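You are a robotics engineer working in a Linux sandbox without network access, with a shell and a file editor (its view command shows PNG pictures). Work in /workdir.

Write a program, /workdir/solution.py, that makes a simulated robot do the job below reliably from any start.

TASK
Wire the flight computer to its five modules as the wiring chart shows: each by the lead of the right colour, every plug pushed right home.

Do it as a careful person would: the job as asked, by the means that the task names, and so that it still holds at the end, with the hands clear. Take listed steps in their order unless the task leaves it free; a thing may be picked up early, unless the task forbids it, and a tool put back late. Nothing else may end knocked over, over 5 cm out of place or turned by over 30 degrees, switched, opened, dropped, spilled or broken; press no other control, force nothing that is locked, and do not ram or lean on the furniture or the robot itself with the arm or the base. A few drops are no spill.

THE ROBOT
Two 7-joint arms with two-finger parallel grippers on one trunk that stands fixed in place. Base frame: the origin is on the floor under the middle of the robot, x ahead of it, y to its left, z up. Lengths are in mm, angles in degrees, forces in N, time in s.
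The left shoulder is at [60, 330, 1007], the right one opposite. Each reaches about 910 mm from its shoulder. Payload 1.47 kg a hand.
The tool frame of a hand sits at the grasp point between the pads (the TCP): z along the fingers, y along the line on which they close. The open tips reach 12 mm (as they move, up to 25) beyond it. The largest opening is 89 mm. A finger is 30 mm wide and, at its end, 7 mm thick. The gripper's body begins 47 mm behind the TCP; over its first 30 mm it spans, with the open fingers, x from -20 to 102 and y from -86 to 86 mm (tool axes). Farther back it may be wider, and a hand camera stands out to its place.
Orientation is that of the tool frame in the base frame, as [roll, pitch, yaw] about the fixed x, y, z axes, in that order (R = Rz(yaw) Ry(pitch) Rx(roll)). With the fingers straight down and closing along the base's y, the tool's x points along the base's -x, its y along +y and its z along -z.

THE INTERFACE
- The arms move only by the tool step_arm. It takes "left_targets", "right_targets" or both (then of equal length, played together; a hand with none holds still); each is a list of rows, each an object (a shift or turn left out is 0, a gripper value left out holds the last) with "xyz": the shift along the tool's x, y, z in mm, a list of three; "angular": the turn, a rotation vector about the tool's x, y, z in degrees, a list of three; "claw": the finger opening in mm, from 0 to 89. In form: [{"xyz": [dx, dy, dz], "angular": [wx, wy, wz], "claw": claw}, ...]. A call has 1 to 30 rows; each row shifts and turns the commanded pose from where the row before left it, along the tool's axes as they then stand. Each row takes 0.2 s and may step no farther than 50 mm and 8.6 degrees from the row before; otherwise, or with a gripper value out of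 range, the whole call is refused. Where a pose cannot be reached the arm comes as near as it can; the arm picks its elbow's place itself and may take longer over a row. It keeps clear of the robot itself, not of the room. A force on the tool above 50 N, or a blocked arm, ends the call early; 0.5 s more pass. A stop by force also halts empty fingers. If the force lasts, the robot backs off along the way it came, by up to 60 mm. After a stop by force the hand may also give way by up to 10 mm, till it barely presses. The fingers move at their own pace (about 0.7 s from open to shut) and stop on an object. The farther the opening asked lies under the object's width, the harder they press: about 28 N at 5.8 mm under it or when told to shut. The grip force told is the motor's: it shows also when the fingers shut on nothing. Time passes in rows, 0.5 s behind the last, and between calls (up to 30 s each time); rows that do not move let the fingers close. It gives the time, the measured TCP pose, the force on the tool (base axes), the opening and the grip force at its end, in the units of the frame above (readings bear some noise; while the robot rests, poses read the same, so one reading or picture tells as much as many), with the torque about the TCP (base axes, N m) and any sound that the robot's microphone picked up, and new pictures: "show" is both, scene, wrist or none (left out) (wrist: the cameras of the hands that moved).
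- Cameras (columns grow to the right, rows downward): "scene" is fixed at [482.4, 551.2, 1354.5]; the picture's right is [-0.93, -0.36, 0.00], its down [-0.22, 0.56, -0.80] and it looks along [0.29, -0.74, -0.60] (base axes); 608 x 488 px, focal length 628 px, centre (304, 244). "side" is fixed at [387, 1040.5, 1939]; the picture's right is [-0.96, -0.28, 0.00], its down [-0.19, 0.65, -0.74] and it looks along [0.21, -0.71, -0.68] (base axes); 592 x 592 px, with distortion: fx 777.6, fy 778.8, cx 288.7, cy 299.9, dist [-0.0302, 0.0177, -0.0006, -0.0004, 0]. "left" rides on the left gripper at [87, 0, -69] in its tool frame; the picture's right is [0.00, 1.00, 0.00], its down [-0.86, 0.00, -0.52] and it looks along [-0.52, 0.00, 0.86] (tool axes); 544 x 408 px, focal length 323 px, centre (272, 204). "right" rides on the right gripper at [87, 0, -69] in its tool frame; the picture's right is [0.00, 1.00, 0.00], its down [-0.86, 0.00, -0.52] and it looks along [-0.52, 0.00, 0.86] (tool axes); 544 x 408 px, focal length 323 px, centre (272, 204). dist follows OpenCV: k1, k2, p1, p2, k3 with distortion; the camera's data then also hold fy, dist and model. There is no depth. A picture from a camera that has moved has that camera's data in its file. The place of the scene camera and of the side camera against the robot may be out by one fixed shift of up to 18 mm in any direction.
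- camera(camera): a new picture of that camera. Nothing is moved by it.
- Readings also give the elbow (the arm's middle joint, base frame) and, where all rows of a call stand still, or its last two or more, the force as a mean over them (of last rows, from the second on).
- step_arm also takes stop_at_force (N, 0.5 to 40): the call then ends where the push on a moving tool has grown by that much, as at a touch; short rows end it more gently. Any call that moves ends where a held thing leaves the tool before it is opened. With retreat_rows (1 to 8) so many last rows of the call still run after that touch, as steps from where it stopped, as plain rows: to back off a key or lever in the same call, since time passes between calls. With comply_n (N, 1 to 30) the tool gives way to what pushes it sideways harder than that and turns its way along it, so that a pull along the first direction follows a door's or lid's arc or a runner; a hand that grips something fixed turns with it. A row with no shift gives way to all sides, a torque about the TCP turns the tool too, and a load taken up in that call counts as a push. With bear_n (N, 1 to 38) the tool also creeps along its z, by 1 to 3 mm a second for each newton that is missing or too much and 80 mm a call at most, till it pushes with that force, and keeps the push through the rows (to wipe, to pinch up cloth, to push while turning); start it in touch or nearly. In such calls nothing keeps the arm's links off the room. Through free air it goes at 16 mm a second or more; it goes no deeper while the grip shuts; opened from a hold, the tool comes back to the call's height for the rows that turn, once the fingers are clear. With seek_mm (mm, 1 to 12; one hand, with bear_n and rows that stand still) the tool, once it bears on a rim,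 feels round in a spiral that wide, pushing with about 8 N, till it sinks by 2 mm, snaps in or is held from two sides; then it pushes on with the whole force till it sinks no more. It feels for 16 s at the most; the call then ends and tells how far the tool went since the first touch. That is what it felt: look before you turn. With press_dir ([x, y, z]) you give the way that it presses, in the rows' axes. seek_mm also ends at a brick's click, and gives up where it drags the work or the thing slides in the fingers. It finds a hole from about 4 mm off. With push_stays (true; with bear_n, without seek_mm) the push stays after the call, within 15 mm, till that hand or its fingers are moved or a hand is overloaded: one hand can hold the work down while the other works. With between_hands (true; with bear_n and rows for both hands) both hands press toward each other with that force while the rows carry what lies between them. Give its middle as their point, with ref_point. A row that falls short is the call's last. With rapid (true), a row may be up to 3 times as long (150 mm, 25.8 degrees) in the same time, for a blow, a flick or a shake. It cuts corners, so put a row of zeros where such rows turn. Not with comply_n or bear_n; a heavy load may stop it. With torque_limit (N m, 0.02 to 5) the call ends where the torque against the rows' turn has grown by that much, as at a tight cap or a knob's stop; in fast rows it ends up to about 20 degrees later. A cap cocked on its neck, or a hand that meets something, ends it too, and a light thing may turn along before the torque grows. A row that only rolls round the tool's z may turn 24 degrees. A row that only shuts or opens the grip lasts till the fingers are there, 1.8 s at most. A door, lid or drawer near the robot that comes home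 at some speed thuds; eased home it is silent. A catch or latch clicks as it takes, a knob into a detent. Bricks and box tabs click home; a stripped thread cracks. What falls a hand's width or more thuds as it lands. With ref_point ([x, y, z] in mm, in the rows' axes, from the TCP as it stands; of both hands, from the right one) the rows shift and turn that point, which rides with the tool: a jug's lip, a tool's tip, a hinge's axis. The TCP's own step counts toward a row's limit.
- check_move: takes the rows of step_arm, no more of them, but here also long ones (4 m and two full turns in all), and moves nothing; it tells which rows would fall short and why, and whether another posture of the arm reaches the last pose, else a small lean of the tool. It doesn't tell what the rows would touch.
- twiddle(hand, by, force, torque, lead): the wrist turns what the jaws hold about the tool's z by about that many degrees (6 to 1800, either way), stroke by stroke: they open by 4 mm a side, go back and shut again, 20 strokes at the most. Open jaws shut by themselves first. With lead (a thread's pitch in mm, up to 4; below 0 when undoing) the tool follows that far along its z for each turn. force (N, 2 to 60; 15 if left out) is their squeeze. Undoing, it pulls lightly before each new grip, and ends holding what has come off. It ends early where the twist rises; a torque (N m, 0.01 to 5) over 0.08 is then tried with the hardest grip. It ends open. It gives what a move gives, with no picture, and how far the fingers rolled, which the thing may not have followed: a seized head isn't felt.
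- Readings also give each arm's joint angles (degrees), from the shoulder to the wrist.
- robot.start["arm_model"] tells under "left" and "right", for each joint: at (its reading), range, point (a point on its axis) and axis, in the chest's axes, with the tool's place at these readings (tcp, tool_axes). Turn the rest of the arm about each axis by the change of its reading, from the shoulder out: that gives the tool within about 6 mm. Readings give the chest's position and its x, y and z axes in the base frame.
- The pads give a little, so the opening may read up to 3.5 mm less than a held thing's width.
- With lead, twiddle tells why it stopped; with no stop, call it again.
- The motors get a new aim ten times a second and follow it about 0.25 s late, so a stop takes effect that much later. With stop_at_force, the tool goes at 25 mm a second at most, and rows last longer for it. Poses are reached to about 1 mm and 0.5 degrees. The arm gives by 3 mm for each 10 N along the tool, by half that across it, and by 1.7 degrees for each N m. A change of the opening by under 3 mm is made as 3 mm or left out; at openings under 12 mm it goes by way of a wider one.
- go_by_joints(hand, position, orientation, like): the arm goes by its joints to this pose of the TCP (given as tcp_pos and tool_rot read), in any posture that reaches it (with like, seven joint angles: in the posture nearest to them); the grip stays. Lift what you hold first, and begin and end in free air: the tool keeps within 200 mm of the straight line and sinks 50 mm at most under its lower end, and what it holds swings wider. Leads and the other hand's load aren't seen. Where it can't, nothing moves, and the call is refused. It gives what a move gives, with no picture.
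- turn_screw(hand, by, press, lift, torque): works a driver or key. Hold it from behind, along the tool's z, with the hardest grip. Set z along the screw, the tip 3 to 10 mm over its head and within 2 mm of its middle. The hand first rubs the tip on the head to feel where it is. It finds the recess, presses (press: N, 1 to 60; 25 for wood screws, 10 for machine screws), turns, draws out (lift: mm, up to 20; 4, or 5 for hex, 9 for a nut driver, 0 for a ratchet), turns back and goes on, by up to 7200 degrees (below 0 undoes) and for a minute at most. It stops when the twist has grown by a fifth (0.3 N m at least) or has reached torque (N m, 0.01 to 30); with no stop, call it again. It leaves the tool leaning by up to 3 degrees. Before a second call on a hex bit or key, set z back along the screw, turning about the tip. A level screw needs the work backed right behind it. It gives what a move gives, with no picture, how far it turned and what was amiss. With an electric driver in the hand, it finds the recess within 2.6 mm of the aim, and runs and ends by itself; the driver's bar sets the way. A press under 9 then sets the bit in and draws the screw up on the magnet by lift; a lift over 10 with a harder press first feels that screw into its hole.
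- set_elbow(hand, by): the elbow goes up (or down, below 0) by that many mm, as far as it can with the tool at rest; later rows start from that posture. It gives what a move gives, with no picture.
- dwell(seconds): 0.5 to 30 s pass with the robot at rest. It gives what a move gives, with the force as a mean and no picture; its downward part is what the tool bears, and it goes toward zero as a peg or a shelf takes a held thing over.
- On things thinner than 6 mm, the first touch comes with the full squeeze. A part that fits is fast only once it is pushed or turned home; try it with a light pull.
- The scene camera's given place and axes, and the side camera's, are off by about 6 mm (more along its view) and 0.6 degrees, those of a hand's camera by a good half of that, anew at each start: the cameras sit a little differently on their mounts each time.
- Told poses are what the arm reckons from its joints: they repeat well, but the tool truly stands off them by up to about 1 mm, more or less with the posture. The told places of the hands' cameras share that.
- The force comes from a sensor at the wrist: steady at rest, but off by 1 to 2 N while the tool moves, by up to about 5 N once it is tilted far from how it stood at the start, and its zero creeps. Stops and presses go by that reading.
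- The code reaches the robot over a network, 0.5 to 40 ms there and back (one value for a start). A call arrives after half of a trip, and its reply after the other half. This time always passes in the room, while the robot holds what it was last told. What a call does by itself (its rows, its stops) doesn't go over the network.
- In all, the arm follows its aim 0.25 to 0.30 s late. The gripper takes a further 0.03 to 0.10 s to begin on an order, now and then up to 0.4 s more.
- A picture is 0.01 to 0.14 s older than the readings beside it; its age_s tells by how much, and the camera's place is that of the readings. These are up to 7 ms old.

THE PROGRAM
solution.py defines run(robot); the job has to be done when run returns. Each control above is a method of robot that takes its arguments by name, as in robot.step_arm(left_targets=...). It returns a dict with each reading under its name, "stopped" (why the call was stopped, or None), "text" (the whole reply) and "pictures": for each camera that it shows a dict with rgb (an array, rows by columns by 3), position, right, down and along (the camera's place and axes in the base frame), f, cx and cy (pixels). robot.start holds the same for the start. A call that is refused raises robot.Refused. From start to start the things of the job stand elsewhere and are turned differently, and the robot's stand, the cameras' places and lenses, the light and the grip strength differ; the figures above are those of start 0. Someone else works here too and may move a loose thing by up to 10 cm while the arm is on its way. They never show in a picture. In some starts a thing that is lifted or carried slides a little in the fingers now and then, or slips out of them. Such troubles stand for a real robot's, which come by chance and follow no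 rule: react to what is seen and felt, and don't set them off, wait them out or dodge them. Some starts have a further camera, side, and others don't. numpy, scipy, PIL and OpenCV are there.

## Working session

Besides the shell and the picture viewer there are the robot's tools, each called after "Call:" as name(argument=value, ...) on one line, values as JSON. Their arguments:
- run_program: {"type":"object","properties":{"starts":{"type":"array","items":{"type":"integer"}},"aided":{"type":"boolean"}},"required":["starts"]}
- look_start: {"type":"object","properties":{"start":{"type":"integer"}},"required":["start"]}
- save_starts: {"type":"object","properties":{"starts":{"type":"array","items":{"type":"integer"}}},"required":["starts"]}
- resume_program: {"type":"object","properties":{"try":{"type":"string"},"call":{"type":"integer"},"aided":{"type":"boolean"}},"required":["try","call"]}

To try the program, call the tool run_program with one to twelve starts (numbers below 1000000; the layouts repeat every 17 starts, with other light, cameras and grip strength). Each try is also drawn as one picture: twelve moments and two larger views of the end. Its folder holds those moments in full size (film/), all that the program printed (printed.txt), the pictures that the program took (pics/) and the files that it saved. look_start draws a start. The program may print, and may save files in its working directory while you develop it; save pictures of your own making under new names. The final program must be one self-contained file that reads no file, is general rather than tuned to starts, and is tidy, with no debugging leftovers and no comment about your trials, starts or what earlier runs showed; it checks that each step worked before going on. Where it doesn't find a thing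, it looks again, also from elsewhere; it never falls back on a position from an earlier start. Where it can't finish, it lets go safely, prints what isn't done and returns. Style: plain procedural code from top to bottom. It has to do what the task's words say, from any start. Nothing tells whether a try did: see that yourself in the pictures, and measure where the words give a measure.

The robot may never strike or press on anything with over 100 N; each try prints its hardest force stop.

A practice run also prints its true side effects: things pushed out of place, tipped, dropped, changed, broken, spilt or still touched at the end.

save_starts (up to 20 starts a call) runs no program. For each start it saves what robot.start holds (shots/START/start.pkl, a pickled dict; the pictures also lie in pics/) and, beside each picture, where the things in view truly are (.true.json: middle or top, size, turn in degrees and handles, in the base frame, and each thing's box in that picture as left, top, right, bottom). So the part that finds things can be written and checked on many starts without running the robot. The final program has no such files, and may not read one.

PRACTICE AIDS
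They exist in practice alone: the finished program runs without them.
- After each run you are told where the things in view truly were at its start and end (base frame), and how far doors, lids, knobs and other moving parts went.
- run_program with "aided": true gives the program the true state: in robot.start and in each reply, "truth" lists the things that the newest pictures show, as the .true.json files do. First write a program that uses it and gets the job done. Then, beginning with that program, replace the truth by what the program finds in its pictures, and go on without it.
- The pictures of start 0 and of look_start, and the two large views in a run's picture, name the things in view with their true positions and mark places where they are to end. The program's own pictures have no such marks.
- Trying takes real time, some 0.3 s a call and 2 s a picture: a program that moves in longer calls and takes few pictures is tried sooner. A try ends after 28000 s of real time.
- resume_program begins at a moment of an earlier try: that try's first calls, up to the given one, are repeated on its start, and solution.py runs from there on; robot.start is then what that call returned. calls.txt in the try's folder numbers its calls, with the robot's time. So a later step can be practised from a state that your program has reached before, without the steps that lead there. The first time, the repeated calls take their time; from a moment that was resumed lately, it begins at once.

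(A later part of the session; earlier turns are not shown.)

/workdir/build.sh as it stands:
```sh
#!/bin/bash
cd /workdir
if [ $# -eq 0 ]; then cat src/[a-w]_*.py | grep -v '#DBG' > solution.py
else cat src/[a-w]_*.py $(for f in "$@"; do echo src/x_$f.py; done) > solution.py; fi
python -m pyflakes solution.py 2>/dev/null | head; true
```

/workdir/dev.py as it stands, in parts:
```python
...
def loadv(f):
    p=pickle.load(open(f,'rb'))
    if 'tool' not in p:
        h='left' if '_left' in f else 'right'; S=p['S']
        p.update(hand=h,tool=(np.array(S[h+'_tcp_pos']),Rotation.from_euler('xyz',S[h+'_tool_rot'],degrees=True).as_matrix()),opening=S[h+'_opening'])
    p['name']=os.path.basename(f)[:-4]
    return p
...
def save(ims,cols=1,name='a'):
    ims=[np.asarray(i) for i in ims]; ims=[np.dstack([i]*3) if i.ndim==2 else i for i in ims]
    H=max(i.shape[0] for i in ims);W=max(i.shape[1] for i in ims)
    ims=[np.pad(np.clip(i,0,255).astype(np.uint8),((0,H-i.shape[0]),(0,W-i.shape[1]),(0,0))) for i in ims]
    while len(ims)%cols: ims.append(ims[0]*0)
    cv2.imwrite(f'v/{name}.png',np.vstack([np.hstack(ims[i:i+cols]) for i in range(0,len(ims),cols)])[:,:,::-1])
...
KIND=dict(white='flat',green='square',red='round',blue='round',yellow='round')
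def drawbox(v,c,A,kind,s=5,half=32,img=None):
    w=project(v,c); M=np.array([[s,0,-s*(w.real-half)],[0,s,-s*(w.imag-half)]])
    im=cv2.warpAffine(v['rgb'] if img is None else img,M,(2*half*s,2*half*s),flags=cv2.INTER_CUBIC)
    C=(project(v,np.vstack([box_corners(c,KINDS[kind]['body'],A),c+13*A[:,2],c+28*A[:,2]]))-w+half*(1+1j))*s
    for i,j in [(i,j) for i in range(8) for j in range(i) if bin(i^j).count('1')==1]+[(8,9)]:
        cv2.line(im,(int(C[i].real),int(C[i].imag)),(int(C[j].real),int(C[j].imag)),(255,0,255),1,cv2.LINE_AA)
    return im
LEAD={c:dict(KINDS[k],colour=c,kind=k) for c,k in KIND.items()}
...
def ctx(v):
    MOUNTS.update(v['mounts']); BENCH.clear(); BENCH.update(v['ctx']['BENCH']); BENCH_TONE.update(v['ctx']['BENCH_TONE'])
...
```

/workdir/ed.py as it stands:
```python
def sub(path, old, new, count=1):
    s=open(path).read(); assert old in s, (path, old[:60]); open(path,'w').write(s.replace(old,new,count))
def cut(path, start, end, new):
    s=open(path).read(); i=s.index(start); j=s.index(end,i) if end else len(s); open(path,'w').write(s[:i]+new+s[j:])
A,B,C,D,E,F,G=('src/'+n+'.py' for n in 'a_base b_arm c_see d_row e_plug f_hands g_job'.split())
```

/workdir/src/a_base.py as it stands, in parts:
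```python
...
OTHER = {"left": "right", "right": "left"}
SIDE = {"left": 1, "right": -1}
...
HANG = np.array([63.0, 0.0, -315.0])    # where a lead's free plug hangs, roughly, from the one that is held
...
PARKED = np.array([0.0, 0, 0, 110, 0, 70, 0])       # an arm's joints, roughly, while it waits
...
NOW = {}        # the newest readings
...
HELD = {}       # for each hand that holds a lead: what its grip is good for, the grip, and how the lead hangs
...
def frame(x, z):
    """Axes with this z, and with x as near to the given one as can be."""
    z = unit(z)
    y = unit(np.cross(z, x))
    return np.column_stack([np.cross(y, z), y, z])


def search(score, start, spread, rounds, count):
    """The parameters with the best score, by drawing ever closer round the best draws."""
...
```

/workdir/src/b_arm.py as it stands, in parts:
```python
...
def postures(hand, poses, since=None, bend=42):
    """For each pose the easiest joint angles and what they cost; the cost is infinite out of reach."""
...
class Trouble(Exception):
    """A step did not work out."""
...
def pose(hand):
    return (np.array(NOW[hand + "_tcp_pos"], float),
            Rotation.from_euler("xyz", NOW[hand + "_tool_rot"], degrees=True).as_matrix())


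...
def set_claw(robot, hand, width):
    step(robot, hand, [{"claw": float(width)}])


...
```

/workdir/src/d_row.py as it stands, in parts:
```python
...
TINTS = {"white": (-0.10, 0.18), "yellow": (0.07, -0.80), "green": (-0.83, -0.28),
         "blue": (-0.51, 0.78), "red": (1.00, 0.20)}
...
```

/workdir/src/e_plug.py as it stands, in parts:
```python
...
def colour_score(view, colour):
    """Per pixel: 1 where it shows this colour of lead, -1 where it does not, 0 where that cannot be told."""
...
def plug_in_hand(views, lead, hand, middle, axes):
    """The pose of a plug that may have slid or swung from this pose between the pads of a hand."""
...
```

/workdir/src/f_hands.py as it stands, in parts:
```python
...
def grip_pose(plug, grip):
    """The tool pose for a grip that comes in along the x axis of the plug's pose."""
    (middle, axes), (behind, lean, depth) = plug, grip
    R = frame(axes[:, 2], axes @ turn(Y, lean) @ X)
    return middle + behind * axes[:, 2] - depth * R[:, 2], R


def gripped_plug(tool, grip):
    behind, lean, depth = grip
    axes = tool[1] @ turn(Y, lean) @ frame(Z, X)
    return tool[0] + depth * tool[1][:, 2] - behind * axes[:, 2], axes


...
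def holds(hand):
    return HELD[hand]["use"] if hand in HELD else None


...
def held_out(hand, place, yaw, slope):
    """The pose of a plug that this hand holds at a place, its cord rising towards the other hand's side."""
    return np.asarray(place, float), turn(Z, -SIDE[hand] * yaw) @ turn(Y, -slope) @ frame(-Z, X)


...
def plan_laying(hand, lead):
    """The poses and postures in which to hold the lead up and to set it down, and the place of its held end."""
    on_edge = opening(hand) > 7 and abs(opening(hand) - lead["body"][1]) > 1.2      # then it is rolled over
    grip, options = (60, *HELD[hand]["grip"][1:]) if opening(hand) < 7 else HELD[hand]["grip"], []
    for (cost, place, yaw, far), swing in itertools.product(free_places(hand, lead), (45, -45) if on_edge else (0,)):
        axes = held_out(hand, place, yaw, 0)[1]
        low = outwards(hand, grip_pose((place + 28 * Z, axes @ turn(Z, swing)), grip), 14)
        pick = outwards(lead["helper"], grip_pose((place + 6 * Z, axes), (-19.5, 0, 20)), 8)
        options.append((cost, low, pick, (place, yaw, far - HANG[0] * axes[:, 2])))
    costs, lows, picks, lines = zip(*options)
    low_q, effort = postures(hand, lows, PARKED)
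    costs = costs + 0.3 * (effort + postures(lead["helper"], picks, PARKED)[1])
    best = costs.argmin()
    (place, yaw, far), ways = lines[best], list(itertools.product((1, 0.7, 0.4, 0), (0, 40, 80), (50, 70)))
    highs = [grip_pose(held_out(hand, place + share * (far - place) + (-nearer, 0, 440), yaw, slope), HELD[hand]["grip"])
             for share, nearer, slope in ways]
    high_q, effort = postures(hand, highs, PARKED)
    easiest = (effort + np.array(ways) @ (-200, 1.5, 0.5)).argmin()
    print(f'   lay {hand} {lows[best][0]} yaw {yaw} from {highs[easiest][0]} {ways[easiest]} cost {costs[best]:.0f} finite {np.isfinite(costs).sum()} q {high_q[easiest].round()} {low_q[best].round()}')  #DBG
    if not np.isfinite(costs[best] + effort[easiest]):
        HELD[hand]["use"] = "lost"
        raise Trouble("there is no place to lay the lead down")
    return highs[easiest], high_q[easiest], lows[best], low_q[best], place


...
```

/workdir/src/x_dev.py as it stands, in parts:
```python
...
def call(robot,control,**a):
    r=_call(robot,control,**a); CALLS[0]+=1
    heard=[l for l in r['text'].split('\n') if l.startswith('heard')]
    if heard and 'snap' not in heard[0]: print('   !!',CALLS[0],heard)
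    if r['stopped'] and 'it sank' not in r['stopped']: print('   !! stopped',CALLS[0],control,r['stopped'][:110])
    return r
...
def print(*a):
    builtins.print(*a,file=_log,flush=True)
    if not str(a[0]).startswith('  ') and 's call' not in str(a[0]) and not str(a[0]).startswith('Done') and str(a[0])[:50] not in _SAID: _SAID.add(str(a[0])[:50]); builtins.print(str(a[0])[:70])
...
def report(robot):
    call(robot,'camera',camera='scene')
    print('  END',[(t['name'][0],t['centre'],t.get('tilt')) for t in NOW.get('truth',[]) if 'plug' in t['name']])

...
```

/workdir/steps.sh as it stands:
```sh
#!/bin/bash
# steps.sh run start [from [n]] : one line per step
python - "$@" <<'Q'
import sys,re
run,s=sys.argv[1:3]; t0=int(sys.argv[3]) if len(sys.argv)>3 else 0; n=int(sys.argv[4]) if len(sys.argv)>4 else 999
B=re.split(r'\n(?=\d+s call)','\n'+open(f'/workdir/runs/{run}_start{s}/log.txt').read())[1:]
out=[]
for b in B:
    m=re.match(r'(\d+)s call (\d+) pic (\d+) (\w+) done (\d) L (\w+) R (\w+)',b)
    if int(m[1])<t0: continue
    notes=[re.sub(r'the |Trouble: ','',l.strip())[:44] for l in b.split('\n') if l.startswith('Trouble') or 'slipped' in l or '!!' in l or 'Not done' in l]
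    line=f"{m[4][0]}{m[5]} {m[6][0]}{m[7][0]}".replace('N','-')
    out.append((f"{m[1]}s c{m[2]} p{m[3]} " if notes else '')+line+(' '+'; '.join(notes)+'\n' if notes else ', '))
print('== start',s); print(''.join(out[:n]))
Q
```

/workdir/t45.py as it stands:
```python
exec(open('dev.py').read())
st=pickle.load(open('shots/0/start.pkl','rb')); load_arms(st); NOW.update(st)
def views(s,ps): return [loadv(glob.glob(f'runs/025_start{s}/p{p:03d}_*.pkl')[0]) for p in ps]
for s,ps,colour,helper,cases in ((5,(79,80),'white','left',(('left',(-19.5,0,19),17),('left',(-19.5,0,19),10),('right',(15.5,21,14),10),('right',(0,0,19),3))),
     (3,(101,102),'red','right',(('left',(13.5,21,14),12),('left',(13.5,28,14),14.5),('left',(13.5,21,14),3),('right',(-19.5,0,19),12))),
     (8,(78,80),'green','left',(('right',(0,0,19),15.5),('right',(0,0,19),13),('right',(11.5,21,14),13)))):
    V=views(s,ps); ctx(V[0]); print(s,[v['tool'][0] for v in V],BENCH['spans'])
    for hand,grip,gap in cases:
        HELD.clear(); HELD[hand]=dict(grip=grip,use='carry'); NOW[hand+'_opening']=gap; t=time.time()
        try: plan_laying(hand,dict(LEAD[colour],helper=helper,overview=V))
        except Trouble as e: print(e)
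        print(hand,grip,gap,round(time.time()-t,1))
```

```bash
cd /workdir; python - <<'E'
from ed import *
sub(F,'options.append((cost, low, pick, (place, yaw, far - HANG[0] * axes[:, 2])))','options.append((cost, low, pick, (place, yaw, far)))')
cut(F,'    (place, yaw, far), ways = lines[best]','    print(f\'   lay','''    place, yaw, far = lines[best]
    highs, compromises = [], np.array(list(itertools.product((0, 0.3, 0.6, 1), (0, 40, 80), (0, 0.5, 1), (50, 70))))
    for shorter, nearer, turned, slope in compromises:
        middle, axes = held_out(hand, far + shorter * (place - far) + (-nearer, 0, 440), yaw + turned * (30 - yaw), slope)
        highs.append(grip_pose((middle - HANG[0] * frame(axes[:, 2], Z)[:, 0], axes), HELD[hand]["grip"]))
    high_q, effort = postures(hand, highs, PARKED)
    easiest = (effort + compromises @ (200, 1.5, 40, 0.5)).argmin()
''')
sub(F,'{ways[easiest]}','{compromises[easiest]}')
E
python t45.py | grep -v '^[0-9]' | cut -c1-185 | grep -v '^[lr]'
```

```text
   lay left [748.8 139.5 787.3] yaw 90 from [ 703.7  -52.  1177.6] [ 0.   0.   0.5 50. ] cost -63 finite 253 q [ 18.  28.  10.  65.  30.  47. -48.] [ 18.  51.  -4.  76.   4.  39. -77.]
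   lay left [735.3 139.5 781.7] yaw 90 from [ 703.7  -52.  1177.6] [ 0.   0.   0.5 50. ] cost -59 finite 113 q [ 18.  28.  10.  65.  30.  47. -48.] [ 24.  54.   1. 104.  31. -39. -99.]
   lay right [739.5  19.5 777.5] yaw -90 from [ 697.  -180.1 1204.4] [ 0.   0.   0.5 50. ] cost -51 finite 66 q [ 22.  29.  -1.  47. -22.  85.  49.] [  6.  70.  37.  88.  15. -38.  63.]
   lay right [748.8 -20.  787.3] yaw -90 from [ 681.6 -171.2 1192.5] [ 0.   0.   0.5 50. ] cost -57 finite 127 q [ 24.  11.   2.  84. -47.  61.  71.] [ 22.  62.   4.  56.  -4.  48. 116.
   lay left [732.3  16.  781.6] yaw -60 from [ 706.4  106.2 1202.4] [ 0.   0.   0.5 70. ] cost -23 finite 74 q [ 27.  16.   0.  77. -39.  53.  57.] [17. 64.  5. 54. 22. 55. 65.]
   lay left [750.5  21.8 777.3] yaw -60 from [ 707.6  106.5 1203.7] [ 0.   0.   0.5 70. ] cost -30 finite 55 q [ 25.  20.   2.  68. -31.  62.  49.] [ 15.  57.   3.  79. 100.  38. -25.]
   lay left [755.5  56.3 781.6] yaw -60 from [ 706.4  106.2 1202.4] [ 0.   0.   0.5 70. ] cost -21 finite 42 q [ 27.  16.   0.  77. -39.  53.  57.] [14. 68.  5. 46. 20. 60. 63.]
   lay right [ 748.  -399.5  787.6] yaw 90 from [ 703.  -208.  1177.8] [ 0.   0.   0.5 50. ] cost -71 finite 617 q [  2.  16.  -5.  79.  50.  66. -76.] [ -2.  46.  -4.  84.   5.  36. -9
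   lay right [698.4   0.  786.1] yaw -60 from [ 698.5 -196.4 1191.3] [ 0.   0.   0.5 50. ] cost 21 finite 184 q [ 19.   6.  -1.  93. -38.  42.  52.] [ 22.  52.   8.  74. -10.  40.  92.]
   lay right [691.7 -11.6 780.6] yaw -30 from [ 706.2  -86.2 1191.3] [ 0.  0.  0. 50.] cost 39 finite 114 q [ 32.  26.   1.  62. -47.  71.  71.] [ 28.  46.  -7.  95. 116.  32. -53.]
   lay right [708.1 -16.3 776.4] yaw -30 from [ 713.1  -90.2 1199.1] [ 0.  0.  0. 70.] cost 33 finite 68 q [ 33.  29.   0.  58. -45.  72.  68.] [ 15.  55.   0.  79.  79.  50. -27.]
```

```bash
cd /workdir; python - <<'E'
from ed import *
sub(F,'''grip_pose((place + 6 * Z, axes), (-19.5, 0, 20)), 8)''','''grip_pose((place + (20, -20 * SIDE[lead["helper"]], 6), axes), (-19.5, 0, 20)), 8)''')
sub('src/x_dev.py',"    r=_call(robot,control,**a); CALLS[0]+=1\n","    if NOW['time']>CAP[0]: raise Cap()\n    r=_call(robot,control,**a); CALLS[0]+=1\n")
open('src/x_dev.py','a').write('''
class Cap(Exception): pass
CAP=[1500]; _run=run
def run(robot):
    try: _run(robot)
    except Cap: CAP[0]=1e9; print('CAP'); report(robot)
''')
E
cat > src/x_faults.py <<'E'

# dev only: open a hand at chosen moments, to practise the recoveries
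FAULTS={}; _work_on=work_on; _slide_hands=slide_hands; _lift_lead=lift_lead; PENDING=[]
def drop(robot,hand):
    print(f'   !! FAULT {hand}'); PENDING.clear()
    set_claw(robot,hand,26); call(robot,'dwell',seconds=0.6); set_claw(robot,hand,0)
    raise Trouble('a move was stopped: fault')
def work_on(robot,lead):
    if not FAULTS:
        r=np.random.default_rng(int(abs(robot.start['left_tcp_pos'][0]*10+robot.start['right_tcp_pos'][1]*1000)))
        FAULTS.update(zip(r.permutation(list(TINTS))[:2].tolist(),r.permutation(['hang','helper','plugger','wait','second'])[:2].tolist()),x=0); print('faults',FAULTS)
    h,p=lead['helper'],OTHER[lead['helper']]; state=(len(lead['done']),holds(h),holds(p)); f=FAULTS.get(lead['colour']); PENDING.clear()
    when={'hang':((0,'front',None),h),'helper':((0,'front','rear'),h),'plugger':((0,'front','rear'),p),'wait':((1,'front',None),h),'second':((1,None,'rear'),p)}
    if f and when[f][0]==state:
        del FAULTS[lead['colour']]; PENDING[:]=[f,when[f][1]]
        if f=='wait': drop(robot,h)
    return _work_on(robot,lead)
def slide_hands(robot,goals,pace=25,**o):
    _slide_hands(robot,goals,pace,**o)
    if PENDING: drop(robot,PENDING[1])
E
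./build.sh dev
```

```text
(no output)
```

Call:
run_program(starts=[3,13,14,5,6,9], aided=true)

```text
start 3: the program ran to its end; ended at 1063 s after 827 calls; force stops 0; side effects: none; picture: runs/026_start3/film.png
truly, at the start (base frame, mm): white lead middle [771.0, 180.0, 743.0]; white plug middle [660.0, 191.0, 745.0], turned -81.0 degrees; white plug middle [668.0, 136.0, 745.0], turned -81.0 degrees; yellow lead middle [804.0, -28.0, 743.0]; yellow plug middle [706.0, 31.0, 746.0], turned -107.0 degrees; yellow plug middle [690.0, -23.0, 746.0], turned -107.0 degrees; green lead middle [830.0, -140.0, 743.0]; green plug middle [740.0, -70.0, 746.0], turned -112.0 degrees; green plug middle [719.0, -122.0, 746.0], turned -112.0 degrees; blue lead middle [856.0, -216.0, 744.0]; blue plug middle [757.0, -185.0, 746.0], turned -55.0 degrees; blue plug middle [790.0, -231.0, 746.0], turned -55.0 degrees; red lead middle [781.0, -347.0, 743.0]; red plug middle [669.0, -346.0, 746.0], turned -76.0 degrees; red plug middle [683.0, -401.0, 746.0], turned -76.0 degrees; red tape gun middle [464.0, 349.0, 769.0], turned 2.0 degrees
truly, at the end (base frame, mm): white lead middle [524.0, -251.0, 813.0]; white plug middle [583.0, -315.0, 783.0], turned 0.0 degrees; white plug middle [583.0, -167.0, 783.0], turned 180.0 degrees; yellow lead middle [539.0, -141.0, 798.0]; yellow plug middle [583.0, -240.0, 781.0], turned -1.0 degrees; yellow plug middle [583.0, -44.0, 781.0], turned -180.0 degrees; green lead middle [621.0, -252.0, 818.0]; green plug middle [583.0, -126.0, 781.0], turned 0.0 degrees; green plug middle [583.0, -390.0, 781.0], turned 0.0 degrees; blue lead middle [634.0, 20.0, 797.0]; blue plug middle [583.0, 70.0, 781.0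], turned 90.0 degrees; blue plug middle [583.0, -3.0, 781.0], turned 0.0 degrees; red lead middle [534.0, 34.0, 830.0]; red plug middle [583.0, -85.0, 783.0], turned 0.0 degrees; red plug middle [583.0, 145.0, 783.0], turned 179.0 degrees; red tape gun middle [464.0, 349.0, 769.0], turned 2.0 degrees
Trouble: the cord is in the way of the right hand

start 13: the program ran to its end; ended at 1410 s after 1122 calls; force stops 0; side effects: lm green lead b on the floor; lm green lead a on the floor; picture: runs/026_start13/film.png
truly, at the start (base frame, mm): white lead middle [828.0, 138.0, 743.0]; white plug middle [699.0, 141.0, 745.0], turned -81.0 degrees; white plug middle [747.0, 94.0, 746.0], turned -87.0 degrees; yellow lead middle [814.0, 50.0, 744.0]; yellow plug middle [702.0, 42.0, 746.0], turned -73.0 degrees; yellow plug middle [716.0, -9.0, 746.0], turned -69.0 degrees; green lead middle [802.0, -210.0, 743.0]; green plug middle [729.0, -123.0, 746.0], turned -126.0 degrees; green plug middle [696.0, -169.0, 746.0], turned -125.0 degrees; blue lead middle [849.0, -292.0, 748.0]; blue plug middle [785.0, -193.0, 746.0], turned -116.0 degrees; blue plug middle [759.0, -244.0, 746.0], turned -117.0 degrees; red lead middle [781.0, -425.0, 743.0]; red plug middle [679.0, -378.0, 746.0], turned -101.0 degrees; red plug middle [669.0, -433.0, 746.0], turned -101.0 degrees; red tape gun middle [464.0, 349.0, 769.0], turned 2.0 degrees
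truly, at the end (base frame, mm): white lead middle [553.0, -215.0, 802.0]; white plug middle [584.0, -314.0, 786.0], turned 0.0 degrees; white plug middle [583.0, -167.0, 783.0], turned 179.0 degrees; yellow lead middle [522.0, -128.0, 805.0]; yellow plug middle [583.0, -44.0, 781.0], turned -91.0 degrees; yellow plug middle [585.0, -233.0, 775.0], turned -134.0 degrees; green lead middle [414.0, -619.0, 6.0]; green plug middle [515.0, -596.0, 10.0], turned -116.0 degrees; green plug middle [504.0, -652.0, 11.0], turned -50.0 degrees; blue lead middle [580.0, 98.0, 819.0]; blue plug middle [583.0, -3.0, 781.0], turned 0.0 degrees; blue plug middle [583.0, 70.0, 781.0], turned 91.0 degrees; red lead middle [534.0, 34.0, 831.0]; red plug middle [583.0, -85.0, 783.0], turned -1.0 degrees; red plug middle [583.0, 145.0, 783.0], turned -180.0 degrees; red tape gun middle [464.0, 349.0, 769.0], turned 2.0 degrees
Trouble: the cord is in the way of the right hand
Trouble: there is no place that both hands reach
Trouble: there is no room for the fingers
Trouble: the lead is not in sight
Not done: the green lead, with 0 of its 2 plugs home.

start 14: the program ran to its end; ended at 944 s after 725 calls; force stops 0; side effects: none; picture: runs/026_start14/film.png
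truly, at the start (base frame, mm): white lead middle [816.0, 117.0, 743.0]; white plug middle [705.0, 104.0, 745.0], turned -69.0 degrees; white plug middle [725.0, 51.0, 745.0], turned -69.0 degrees; yellow lead middle [809.0, -88.0, 743.0]; yellow plug middle [721.0, -16.0, 746.0], turned -115.0 degrees; yellow plug middle [697.0, -66.0, 746.0], turned -115.0 degrees; green lead middle [804.0, -229.0, 744.0]; green plug middle [720.0, -154.0, 746.0], turned -120.0 degrees; green plug middle [692.0, -202.0, 746.0], turned -120.0 degrees; blue lead middle [844.0, -285.0, 743.0]; blue plug middle [776.0, -228.0, 746.0], turned -87.0 degrees; blue plug middle [779.0, -284.0, 746.0], turned -88.0 degrees; red lead middle [805.0, -378.0, 743.0]; red plug middle [693.0, -386.0, 746.0], turned -72.0 degrees; red plug middle [711.0, -439.0, 746.0], turned -72.0 degrees; red tape gun middle [464.0, 299.0, 769.0], turned 2.0 degrees
truly, at the end (base frame, mm): white lead middle [643.0, -298.0, 817.0]; white plug middle [583.0, -217.0, 783.0], turned -180.0 degrees; white plug middle [583.0, -365.0, 783.0], turned -1.0 degrees; yellow lead middle [551.0, -195.0, 801.0]; yellow plug middle [583.0, -290.0, 781.0], turned 0.0 degrees; yellow plug middle [583.0, -94.0, 781.0], turned -180.0 degrees; green lead middle [624.0, -308.0, 825.0]; green plug middle [583.0, -176.0, 781.0], turned 180.0 degrees; green plug middle [583.0, -440.0, 781.0], turned 0.0 degrees; blue lead middle [608.0, 9.0, 804.0]; blue plug middle [583.0, 20.0, 781.0], turned 90.0 degrees; blue plug middle [583.0, -53.0, 781.0], turned 0.0 degrees; red lead middle [535.0, -16.0, 830.0]; red plug middle [583.0, -135.0, 783.0], turned 0.0 degrees; red plug middle [583.0, 95.0, 783.0], turned 180.0 degrees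; yellow camera box middle [385.0, 415.0, 758.0], turned -88.0 degrees
Trouble: the left hand missed the lead
Trouble: the cord is in the way of the right hand

start 5: the program ran to its end; ended at 950 s after 737 calls; force stops 0; side effects: none; picture: runs/026_start5/film.png
truly, at the start (base frame, mm): white lead middle [813.0, 65.0, 743.0]; white plug middle [715.0, 120.0, 745.0], turned -104.0 degrees; white plug middle [702.0, 66.0, 746.0], turned -106.0 degrees; yellow lead middle [809.0, 18.0, 744.0]; yellow plug middle [695.0, 24.0, 746.0], turned -81.0 degrees; yellow plug middle [706.0, -31.0, 746.0], turned -79.0 degrees; green lead middle [801.0, -134.0, 744.0]; green plug middle [702.0, -79.0, 746.0], turned -106.0 degrees; green plug middle [688.0, -133.0, 746.0], turned -103.0 degrees; blue lead middle [820.0, -208.0, 744.0]; blue plug middle [709.0, -233.0, 746.0], turned -65.0 degrees; blue plug middle [733.0, -280.0, 746.0], turned -64.0 degrees; red lead middle [799.0, -446.0, 743.0]; red plug middle [718.0, -369.0, 746.0], turned -119.0 degrees; red plug middle [691.0, -418.0, 746.0], turned -119.0 degrees; red tape gun middle [464.0, 349.0, 769.0], turned 2.0 degrees
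truly, at the end (base frame, mm): white lead middle [645.0, -248.0, 820.0]; white plug middle [583.0, -167.0, 783.0], turned -180.0 degrees; white plug middle [583.0, -315.0, 783.0], turned 0.0 degrees; yellow lead middle [550.0, -134.0, 800.0]; yellow plug middle [583.0, -240.0, 781.0], turned 0.0 degrees; yellow plug middle [583.0, -44.0, 781.0], turned 89.0 degrees; green lead middle [621.0, -262.0, 829.0]; green plug middle [583.0, -390.0, 781.0], turned -179.0 degrees; green plug middle [583.0, -126.0, 782.0], turned 0.0 degrees; blue lead middle [519.0, 52.0, 812.0]; blue plug middle [583.0, -3.0, 781.0], turned 5.0 degrees; blue plug middle [583.0, 70.0, 781.0], turned -180.0 degrees; red lead middle [633.0, 34.0, 826.0]; red plug middle [583.0, 145.0, 783.0], turned -179.0 degrees; red plug middle [583.0, -85.0, 783.0], turned -1.0 degrees; red tape gun middle [464.0, 349.0, 769.0], turned 2.0 degrees
Trouble: the cord is in the way of the right hand
The yellow lead has slipped out of the right hand.
Trouble: the right hand does not hold the plug well

start 6: the program ran to its end; ended at 769 s after 597 calls; force stops 0; side effects: none; picture: runs/026_start6/film.png
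truly, at the start (base frame, mm): white lead middle [825.0, 104.0, 744.0]; white plug middle [723.0, 154.0, 745.0], turned -103.0 degrees; white plug middle [714.0, 97.0, 745.0], turned -102.0 degrees; yellow lead middle [779.0, 64.0, 743.0]; yellow plug middle [674.0, 21.0, 746.0], turned -55.0 degrees; yellow plug middle [708.0, -24.0, 746.0], turned -55.0 degrees; green lead middle [832.0, -110.0, 743.0]; green plug middle [722.0, -72.0, 746.0], turned -84.0 degrees; green plug middle [728.0, -128.0, 746.0], turned -84.0 degrees; blue lead middle [853.0, -233.0, 742.0]; blue plug middle [751.0, -203.0, 746.0], turned -81.0 degrees; blue plug middle [760.0, -259.0, 746.0], turned -81.0 degrees; red lead middle [822.0, -359.0, 743.0]; red plug middle [728.0, -297.0, 746.0], turned -109.0 degrees; red plug middle [710.0, -350.0, 746.0], turned -109.0 degrees; red tape gun middle [464.0, 349.0, 769.0], turned 2.0 degrees
truly, at the end (base frame, mm): white lead middle [530.0, -235.0, 797.0]; white plug middle [582.0, -314.0, 784.0], turned 0.0 degrees; white plug middle [583.0, -167.0, 783.0], turned 178.0 degrees; yellow lead middle [543.0, -139.0, 788.0]; yellow plug middle [583.0, -240.0, 781.0], turned 0.0 degrees; yellow plug middle [583.0, -44.0, 781.0], turned -179.0 degrees; green lead middle [622.0, -265.0, 833.0]; green plug middle [583.0, -126.0, 781.0], turned 180.0 degrees; green plug middle [583.0, -390.0, 781.0], turned 1.0 degrees; blue lead middle [633.0, 37.0, 799.0]; blue plug middle [583.0, 70.0, 781.0], turned 90.0 degrees; blue plug middle [583.0, -3.0, 781.0], turned 0.0 degrees; red lead middle [535.0, 35.0, 834.0]; red plug middle [583.0, -85.0, 783.0], turned 0.0 degrees; red plug middle [583.0, 145.0, 783.0], turned 180.0 degrees; red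 tape gun middle [464.0, 349.0, 769.0], turned 2.0 degrees
Trouble: the cord is in the way of the right hand

start 9: the program ran to its end; ended at 1501 s after 1223 calls; force stops 0; side effects: lm green lead a is still touched; picture: runs/026_start9/film.png
truly, at the start (base frame, mm): white lead middle [800.0, 153.0, 744.0]; white plug middle [694.0, 188.0, 745.0], turned -93.0 degrees; white plug middle [691.0, 132.0, 745.0], turned -93.0 degrees; yellow lead middle [827.0, 63.0, 744.0]; yellow plug middle [717.0, 56.0, 746.0], turned -70.0 degrees; yellow plug middle [728.0, 0.0, 746.0], turned -72.0 degrees; green lead middle [831.0, -123.0, 743.0]; green plug middle [731.0, -85.0, 746.0], turned -105.0 degrees; green plug middle [717.0, -139.0, 746.0], turned -105.0 degrees; blue lead middle [794.0, -275.0, 743.0]; blue plug middle [693.0, -221.0, 746.0], turned -104.0 degrees; blue plug middle [679.0, -275.0, 746.0], turned -104.0 degrees; red lead middle [850.0, -412.0, 742.0]; red plug middle [768.0, -349.0, 746.0], turned -112.0 degrees; red plug middle [747.0, -401.0, 746.0], turned -112.0 degrees; red tape gun middle [464.0, 349.0, 769.0], turned 2.0 degrees
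truly, at the end (base frame, mm): white lead middle [524.0, -245.0, 813.0]; white plug middle [583.0, -315.0, 784.0], turned 2.0 degrees; white plug middle [583.0, -166.0, 784.0], turned 179.0 degrees; yellow lead middle [533.0, -136.0, 795.0]; yellow plug middle [583.0, -44.0, 781.0], turned -3.0 degrees; yellow plug middle [583.0, -240.0, 782.0], turned 171.0 degrees; green lead middle [657.0, -221.0, 1072.0]; green plug middle [610.0, -188.0, 1152.0], turned -145.0 degrees; green plug middle [658.0, -221.0, 915.0], turned 89.0 degrees; blue lead middle [640.0, 55.0, 823.0]; blue plug middle [583.0, 70.0, 781.0], turned 180.0 degrees; blue plug middle [583.0, -3.0, 781.0], turned 0.0 degrees; red lead middle [635.0, 35.0, 829.0]; red plug middle [583.0, 145.0, 783.0], turned -180.0 degrees; red plug middle [583.0, -85.0, 783.0], turned 0.0 degrees
Trouble: the cord is in the way of the right hand
Trouble: the plug did not snap in
Trouble: there is no room for the fingers
CAP
```

```bash
cd /workdir; for s in 3 13 14 5 6 9; do ./steps.sh 026 $s 0 50; done; cat > passes.py <<'E'
import re,sys,glob
for run in sys.argv[1:]:
  for f in sorted(glob.glob(f'runs/{run}_start*/log.txt')):
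    B=re.split(r'\n(?=\d+s call)','\n'+open(f).read())[1:]; out=[]
    n=lambda s:','.join(str(round(float(x))) for x in s.split())
    for b in B:
        m=re.match(r'(\d+)s call (\d+) pic (\d+) (\w+) done (\d)',b); a=re.search(r'arrived (\w)\w+ dF \[(.*?)\]',b)
        if a:
            t=re.search(r'taken (\S+) \S+ dF \[(.*?)\]',b); s=re.search(r'slid \[(.*?)\]',b); i=re.findall(r'tail\) \[(.*?)\]',b)
            out.append(f"{m[4][0]}p{m[3]} true {n(i[0]) if i else ''} seen {n(s[1])} {a[1]} {n(a[2])} > {n(t[2])}"+(f" in {n(i[1])}" if len(i)>1 else ' SNAG'))
    print(f.split('/')[1]); print('  '+'\n  '.join(out[:9]))
E
python passes.py 026
```

```text
== start 3
b0 --, b0 -f, b0 rf, b1 -f, b1 r-, w0 --, w0 f-, w0 fr, 263s c210 p43 w1 f- !! stopped 221 step_arm stopped in row 2 (ri; cord is in way of right hand
284s c226 p46 w1 f- !! stopped 239 step_arm stopped in row 2 (ri; cord is in way of right hand
w1 f-, w1 -r, y0 --, y0 f-, y0 fr, y1 f-, y1 -r, r0 --, r0 -f, r0 rf, r1 -f, r1 r-, g0 --, g0 -c, g0 --, g0 f-, 737s c583 p117 g0 fr !! push snap True went [  0.1  -0.5 -19.8] F
760s c599 p119 g1 f- cord is in way of right hand
780s c615 p122 g1 f- !! stopped 627 step_arm stopped in row 2 (ri; cord is in way of right hand
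799s c632 p125 g1 f- !! stopped 644 step_arm stopped in row 2 (ri; cord is in way of right hand
818s c648 p128 g1 f- cord is in way of right hand
840s c665 p131 g1 f- !! stopped 677 step_arm stopped in row 2 (ri; cord is in way of right hand
g1 l-, 876s c690 p134 g1 -- !! 697 ['heard: pop']
891s c698 p134 g0 -r !! refused right [ 575.9 -339.3  940.2] [ 14; !! refused right [ 583.2 -289.2  939.1] [  -; !! refused right [ 589.8 -239.4  938.6] [ -2
g0 f-, g0 fr, g1 f-, g1 -r, 
== start 13
b0 --, b0 -f, b0 rf, b1 -f, b1 r-, w0 --, w0 f-, w0 fr, 267s c218 p47 w1 f- !! stopped 229 step_arm stopped in row 2 (ri; cord is in way of right hand
w1 f-, w1 -r, y0 --, y0 f-, y0 fr, y1 f-, y1 -r, r0 --, r0 -f, r0 rf, r1 -f, r1 r-, g0 --, g0 -c, g0 --, g0 f-, g0 fr, 715s c569 p115 g1 f- cord is in way of right hand; !! 584 ['heard: pop']
735s c585 p118 g1 f- !! stopped 597 step_arm stopped in row 2 (ri; cord is in way of right hand
754s c602 p121 g1 f- !! stopped 614 step_arm stopped in row 2 (ri; cord is in way of right hand
773s c618 p124 g1 f- cord is in way of right hand
792s c635 p127 g1 f- !! stopped 647 step_arm stopped in row 2 (ri; cord is in way of right hand
g1 l-, 829s c661 p130 g1 -- !! 670 ['heard: pop']
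845s c671 p130 g0 -r !! refused right [ 575.9 -339.   938.3] [ 15; !! refused right [ 583.  -290.5  937.9] [  -; !! refused right [ 589.4 -238.7  938.7] [ -2; !! refused right [ 596.6 -189.   938.7] [ -5
877s c695 p134 g0 f- there is no place that both hands reach
900s c713 p137 g0 f- there is no place that both hands reach
900s c713 p137 g0 f- there is no place that both hands reach
900s c713 p137 g0 f- there is no place that both hands reach
g0 f-, 916s c722 p137 g0 -- there is no room for fingers
954s c751 p142 g0 -- there is no room for fingers
991s c779 p147 g0 -- !! stopped 803 step_arm stopped in row 4 (ri
g0 -c, 1044s c816 p152 g0 -- !! 818 ['heard: thud, thud']; lead is not in sight
1066s c831 p154 g0 -- lead is not in sight
1082s c844 p156 g0 -- lead is not in sight
1097s c857 p158 g0 -- lead is not in sight
1111s c870 p160 g0 -- lead is not in sight
1139s c893 p164 g0 -- lead is not in sight
1154s c905 p166 g0 -- lead is not in sight

== start 14
b0 --, 92s c74 p17 b0 -f left hand missed lead
173s c132 p27 b0 -f !! refused left [534.6 -76.1 997.5] [  46.  ; !! refused left [ 528.5 -214.6  997.7] [ 73.; !! refused right [ 567.7 -123.1 1177.4] [ 25
b0 rf, b1 -f, b1 r-, w0 --, w0 f-, w0 fr, 403s c306 p59 w1 f- !! stopped 316 step_arm stopped in row 2 (ri; cord is in way of right hand
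w1 f-, w1 -r, y0 --, y0 f-, y0 fr, y1 f-, y1 -r, r0 --, r0 -f, r0 rf, r1 -f, r1 r-, g0 --, g0 -c, g0 --, g0 f-, g0 fr, g1 f-, g1 -r, 
== start 5
b0 --, b0 -f, b0 rf, b1 -f, b1 r-, w0 --, w0 f-, w0 fr, 268s c218 p48 w1 f- !! stopped 229 step_arm stopped in row 2 (ri; cord is in way of right hand
w1 f-, w1 -r, y0 --, y0 f-, y0 fr, 417s c335 p70 y1 f- !! 347 ['heard: thud']; !! stopped 347 step_arm stopped in row 1 (ri; The yellow lead has slipped out of right han; right hand does not hold plug well
444s c358 p74 y1 -- !! 365 ['heard: pop']; !! askew right rear 15.2
y0 -c, y0 --, y0 f-, y0 fr, y1 f-, y1 -r, r0 --, r0 -f, r0 rf, r1 -f, 753s c593 p116 r1 r- !! push snap True went [ -0.1  -1.5 -19.4] F
g0 --, g0 f-, g0 fr, g1 f-, g1 -r, 
== start 6
b0 --, b0 -f, b0 rf, b1 -f, b1 r-, w0 --, w0 f-, w0 fr, 270s c219 p48 w1 f- !! stopped 230 step_arm stopped in row 2 (ri; cord is in way of right hand
w1 f-, 313s c255 p55 w1 -r !! push snap True went [ -1.9  -0.2 -21. ] F
y0 --, y0 f-, y0 fr, y1 f-, y1 -r, r0 --, r0 -f, r0 rf, r1 -f, r1 r-, g0 --, g0 f-, g0 fr, 682s c533 p108 g1 f- !! stopped 544 step_arm stopped in row 2 (ri; cord is in way of right hand
g1 f-, g1 -r, 
== start 9
b0 --, b0 -f, b0 rf, b1 -f, b1 r-, w0 --, w0 f-, w0 fr, 270s c207 p43 w1 f- !! stopped 221 step_arm stopped in row 2 (ri; cord is in way of right hand
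296s c226 p46 w1 f- !! stopped 239 step_arm stopped in row 2 (ri; cord is in way of right hand
w1 f-, w1 -r, y0 --, y0 f-, 435s c335 p67 y0 fr !! push snap False went [ 2.8 -8.2 -5.2] F [; plug did not snap in
y0 fc, y0 f-, y0 fr, y1 f-, y1 -r, r0 --, r0 -f, r0 rf, r1 -f, r1 r-, g0 --, g0 -c, 729s c553 p109 g0 -- there is no room for fingers
g0 --, g0 -c, g0 --, 863s c651 p126 g0 f- !! askew right rear 16.5
g0 fc, 944s c717 p137 g0 f- !! askew right rear 15.5
g0 fc, 1008s c771 p148 g0 f- !! askew right rear 16.0
g0 fc, 1070s c823 p159 g0 f- !! askew right rear 15.5
g0 fc, 1122s c870 p170 g0 f- !! askew right rear 15.5
g0 fc, 1174s c918 p181 g0 f- !! askew right rear 15.5
g0 fc, 1225s c965 p192 g0 f- !! askew right rear 16.0
g0 fc, 1276s c1012 p203 g0 f- !! askew right rear 15.5
g0 fc, 1328s c1061 p214 g0 f- !! askew right rear 16.0
g0 fc, 1379s c1108 p225 g0 f- !! askew right rear 15.5

026_start13
  bp28 true 1,0,0 seen 0,2,1 T 0,0,0 > 0,0,0 in 0,-1,0
  wp47 true 1,0,0 seen 22,14,-12 F -1,0,0 > -1,0,0 SNAG
  wp50 true 0,0,1 seen 13,2,-3 T 0,-2,1 > -3,-2,6 in 1,0,-1
  yp69 true 0,0,-1 seen -1,2,0 T 0,0,0 > 0,0,0 in 0,0,-1
  rp90 true 1,0,-2 seen 0,2,0 T 0,0,0 > 0,1,0 in 0,0,-2
  gp115 true -3,0,0 seen 20,15,-17 F -1,-6,5 > -1,-6,5 SNAG
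  gp118 true -2,-1,-1 seen 13,23,-12 F 0,-1,1 > 0,-1,1 SNAG
  gp121 true -2,0,-1 seen 8,27,-8 F -1,-1,0 > -1,-1,0 SNAG
  gp124 true -3,0,-1 seen 17,14,-14 F -2,-5,-1 > -2,-5,-1 SNAG
026_start14
  bp40 true 3,0,-3 seen 2,9,-1 T 0,0,0 > 0,0,2 in 0,0,-3
  wp59 true 4,-1,-2 seen 23,14,-12 F -1,0,0 > -1,0,0 SNAG
  wp62 true 3,-1,-2 seen -2,0,1 T 0,0,0 > 2,0,0 in 0,-1,-3
  yp82 true 2,-1,-2 seen 0,5,-1 T 0,0,0 > 0,-1,0 in -1,0,-3
  rp105 true 0,0,-3 seen 0,0,-1 T 0,0,0 > 0,0,0 in 0,1,-3
  gp130 true 2,0,-2 seen 1,0,0 T 0,0,0 > 1,0,0 in -1,0,-1
026_start3
  bp24 true 0,0,0 seen -1,4,0 T 0,0,0 > 0,-1,1 in 0,1,-1
  wp43 true 2,1,-3 seen 19,20,-12 F -2,1,0 > -2,1,0 SNAG
  wp46 true 1,1,-3 seen 22,4,-5 F -1,0,0 > -1,0,0 SNAG
  wp49 true 1,0,-2 seen 0,0,0 T 1,0,0 > 1,-1,0 in 1,0,-3
  yp70 true 0,0,-4 seen 0,0,-2 T 0,0,0 > 0,0,0 in 1,-1,-4
  rp94 true 2,0,-3 seen 0,0,0 T 0,0,0 > 0,0,0 in -1,1,-3
  gp119 true -2,1,-1 seen 21,7,-16 F -2,-5,-1 > -2,-5,-1 SNAG
  gp122 true -2,1,0 seen 12,27,-10 F -1,-1,0 > -1,-1,0 SNAG
  gp125 true -2,1,-1 seen 8,22,-7 F -1,-1,1 > -1,-1,1 SNAG
026_start5
  bp29 true 2,0,-3 seen 0,0,0 T 0,0,-1 > 0,0,-1 in 0,1,-2
  wp48 true 2,0,0 seen 17,21,-8 F 0,0,0 > 0,0,0 SNAG
  wp51 true 2,1,0 seen 13,2,-3 T 0,0,0 > -2,2,6 in 1,0,0
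  yp70 true 6,0,-7 seen 5,44,-7 T -4,-2,0 > -2,-4,1 in -32,-163,-10
  yp93 true 2,0,-1 seen 0,5,0 T 0,0,0 > 1,-1,0 in 0,0,-2
  rp112 true 1,0,-2 seen 0,2,-1 T 0,0,0 > 0,-1,0 in 0,0,-3
  gp135 true -1,0,-1 seen -1,0,0 T 0,0,0 > 0,0,0 in 0,0,-1
026_start6
  bp24 true 0,0,-2 seen -2,3,0 T 0,0,0 > -1,0,0 in 1,0,-3
  wp48 true 1,0,0 seen 21,13,-10 F -1,-1,0 > -1,-1,0 SNAG
  wp51 true 1,0,0 seen 14,0,-5 T -1,0,2 > -3,2,8 in 1,-1,5
  yp70 true 1,-1,-3 seen -1,1,-1 T 0,0,0 > 0,0,0 in 0,0,-4
  rp89 true 1,-1,-3 seen 0,1,0 T 0,0,0 > 0,0,0 in 0,0,-3
  gp108 true 1,0,-2 seen 19,1,-6 F 0,-1,0 > 0,-1,0 SNAG
  gp111 true 2,0,-2 seen 1,0,-1 T 0,0,0 > 0,0,0 in 0,0,-2
026_start9
  bp24 true 0,0,-2 seen -1,1,1 T -1,0,0 > 1,2,0 in 0,0,-2
  wp43 true 1,0,-1 seen 18,18,-9 F -1,0,0 > -1,0,0 SNAG
  wp46 true 0,0,-1 seen 17,4,-6 F 0,0,0 > 0,0,0 SNAG
  wp49 true 1,0,0 seen 10,0,0 T 0,0,0 > -2,2,7 in 0,-2,-2
  yp78 true 0,1,-3 seen -2,-1,0 T 0,0,0 > -1,1,2 in 0,-2,-2
  rp97 true 0,-1,-2 seen 0,0,0 T 0,0,0 > 0,0,0 in 0,0,-2
```

```bash
cd /workdir; cat > t43.py <<'E'
exec(open('dev.py').read())
ims=[]
for s,p,c,h in ((6,49,'white','left'),(6,52,'white','left'),(3,120,'green','left'),(6,109,'green','left')):
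    V=[loadv(glob.glob(f'runs/026_start{s}/p{i:03d}_*.pkl')[0]) for i in (p,p+1)]; v=V[1]; ctx(v); NOW.update(v['S']); H=v['ctx']['HELD'][h]
    mid,ax=gripped_plug(pose(h),H['grip']); m2,a2=plug_in_hand(V,LEAD[c],h,mid,ax)
    for v in V:
      ims.append(drawbox(v,m2,a2,KIND[c],2,90))
      sc=colour_score(v,c); ims.append(drawbox(v,m2,a2,KIND[c],2,90,np.dstack([np.uint8(sc*120+127)]*3)))
save(ims,4)
E
python t43.py
```

```text
   slid [21.1 13.3 -9.6] area 234 
   slid [14.2  0.  -5.3] area 82 
   slid [ 21.1   7.3 -15.5] area 186 
   slid [19.1  0.6 -5.6] area 236 
```

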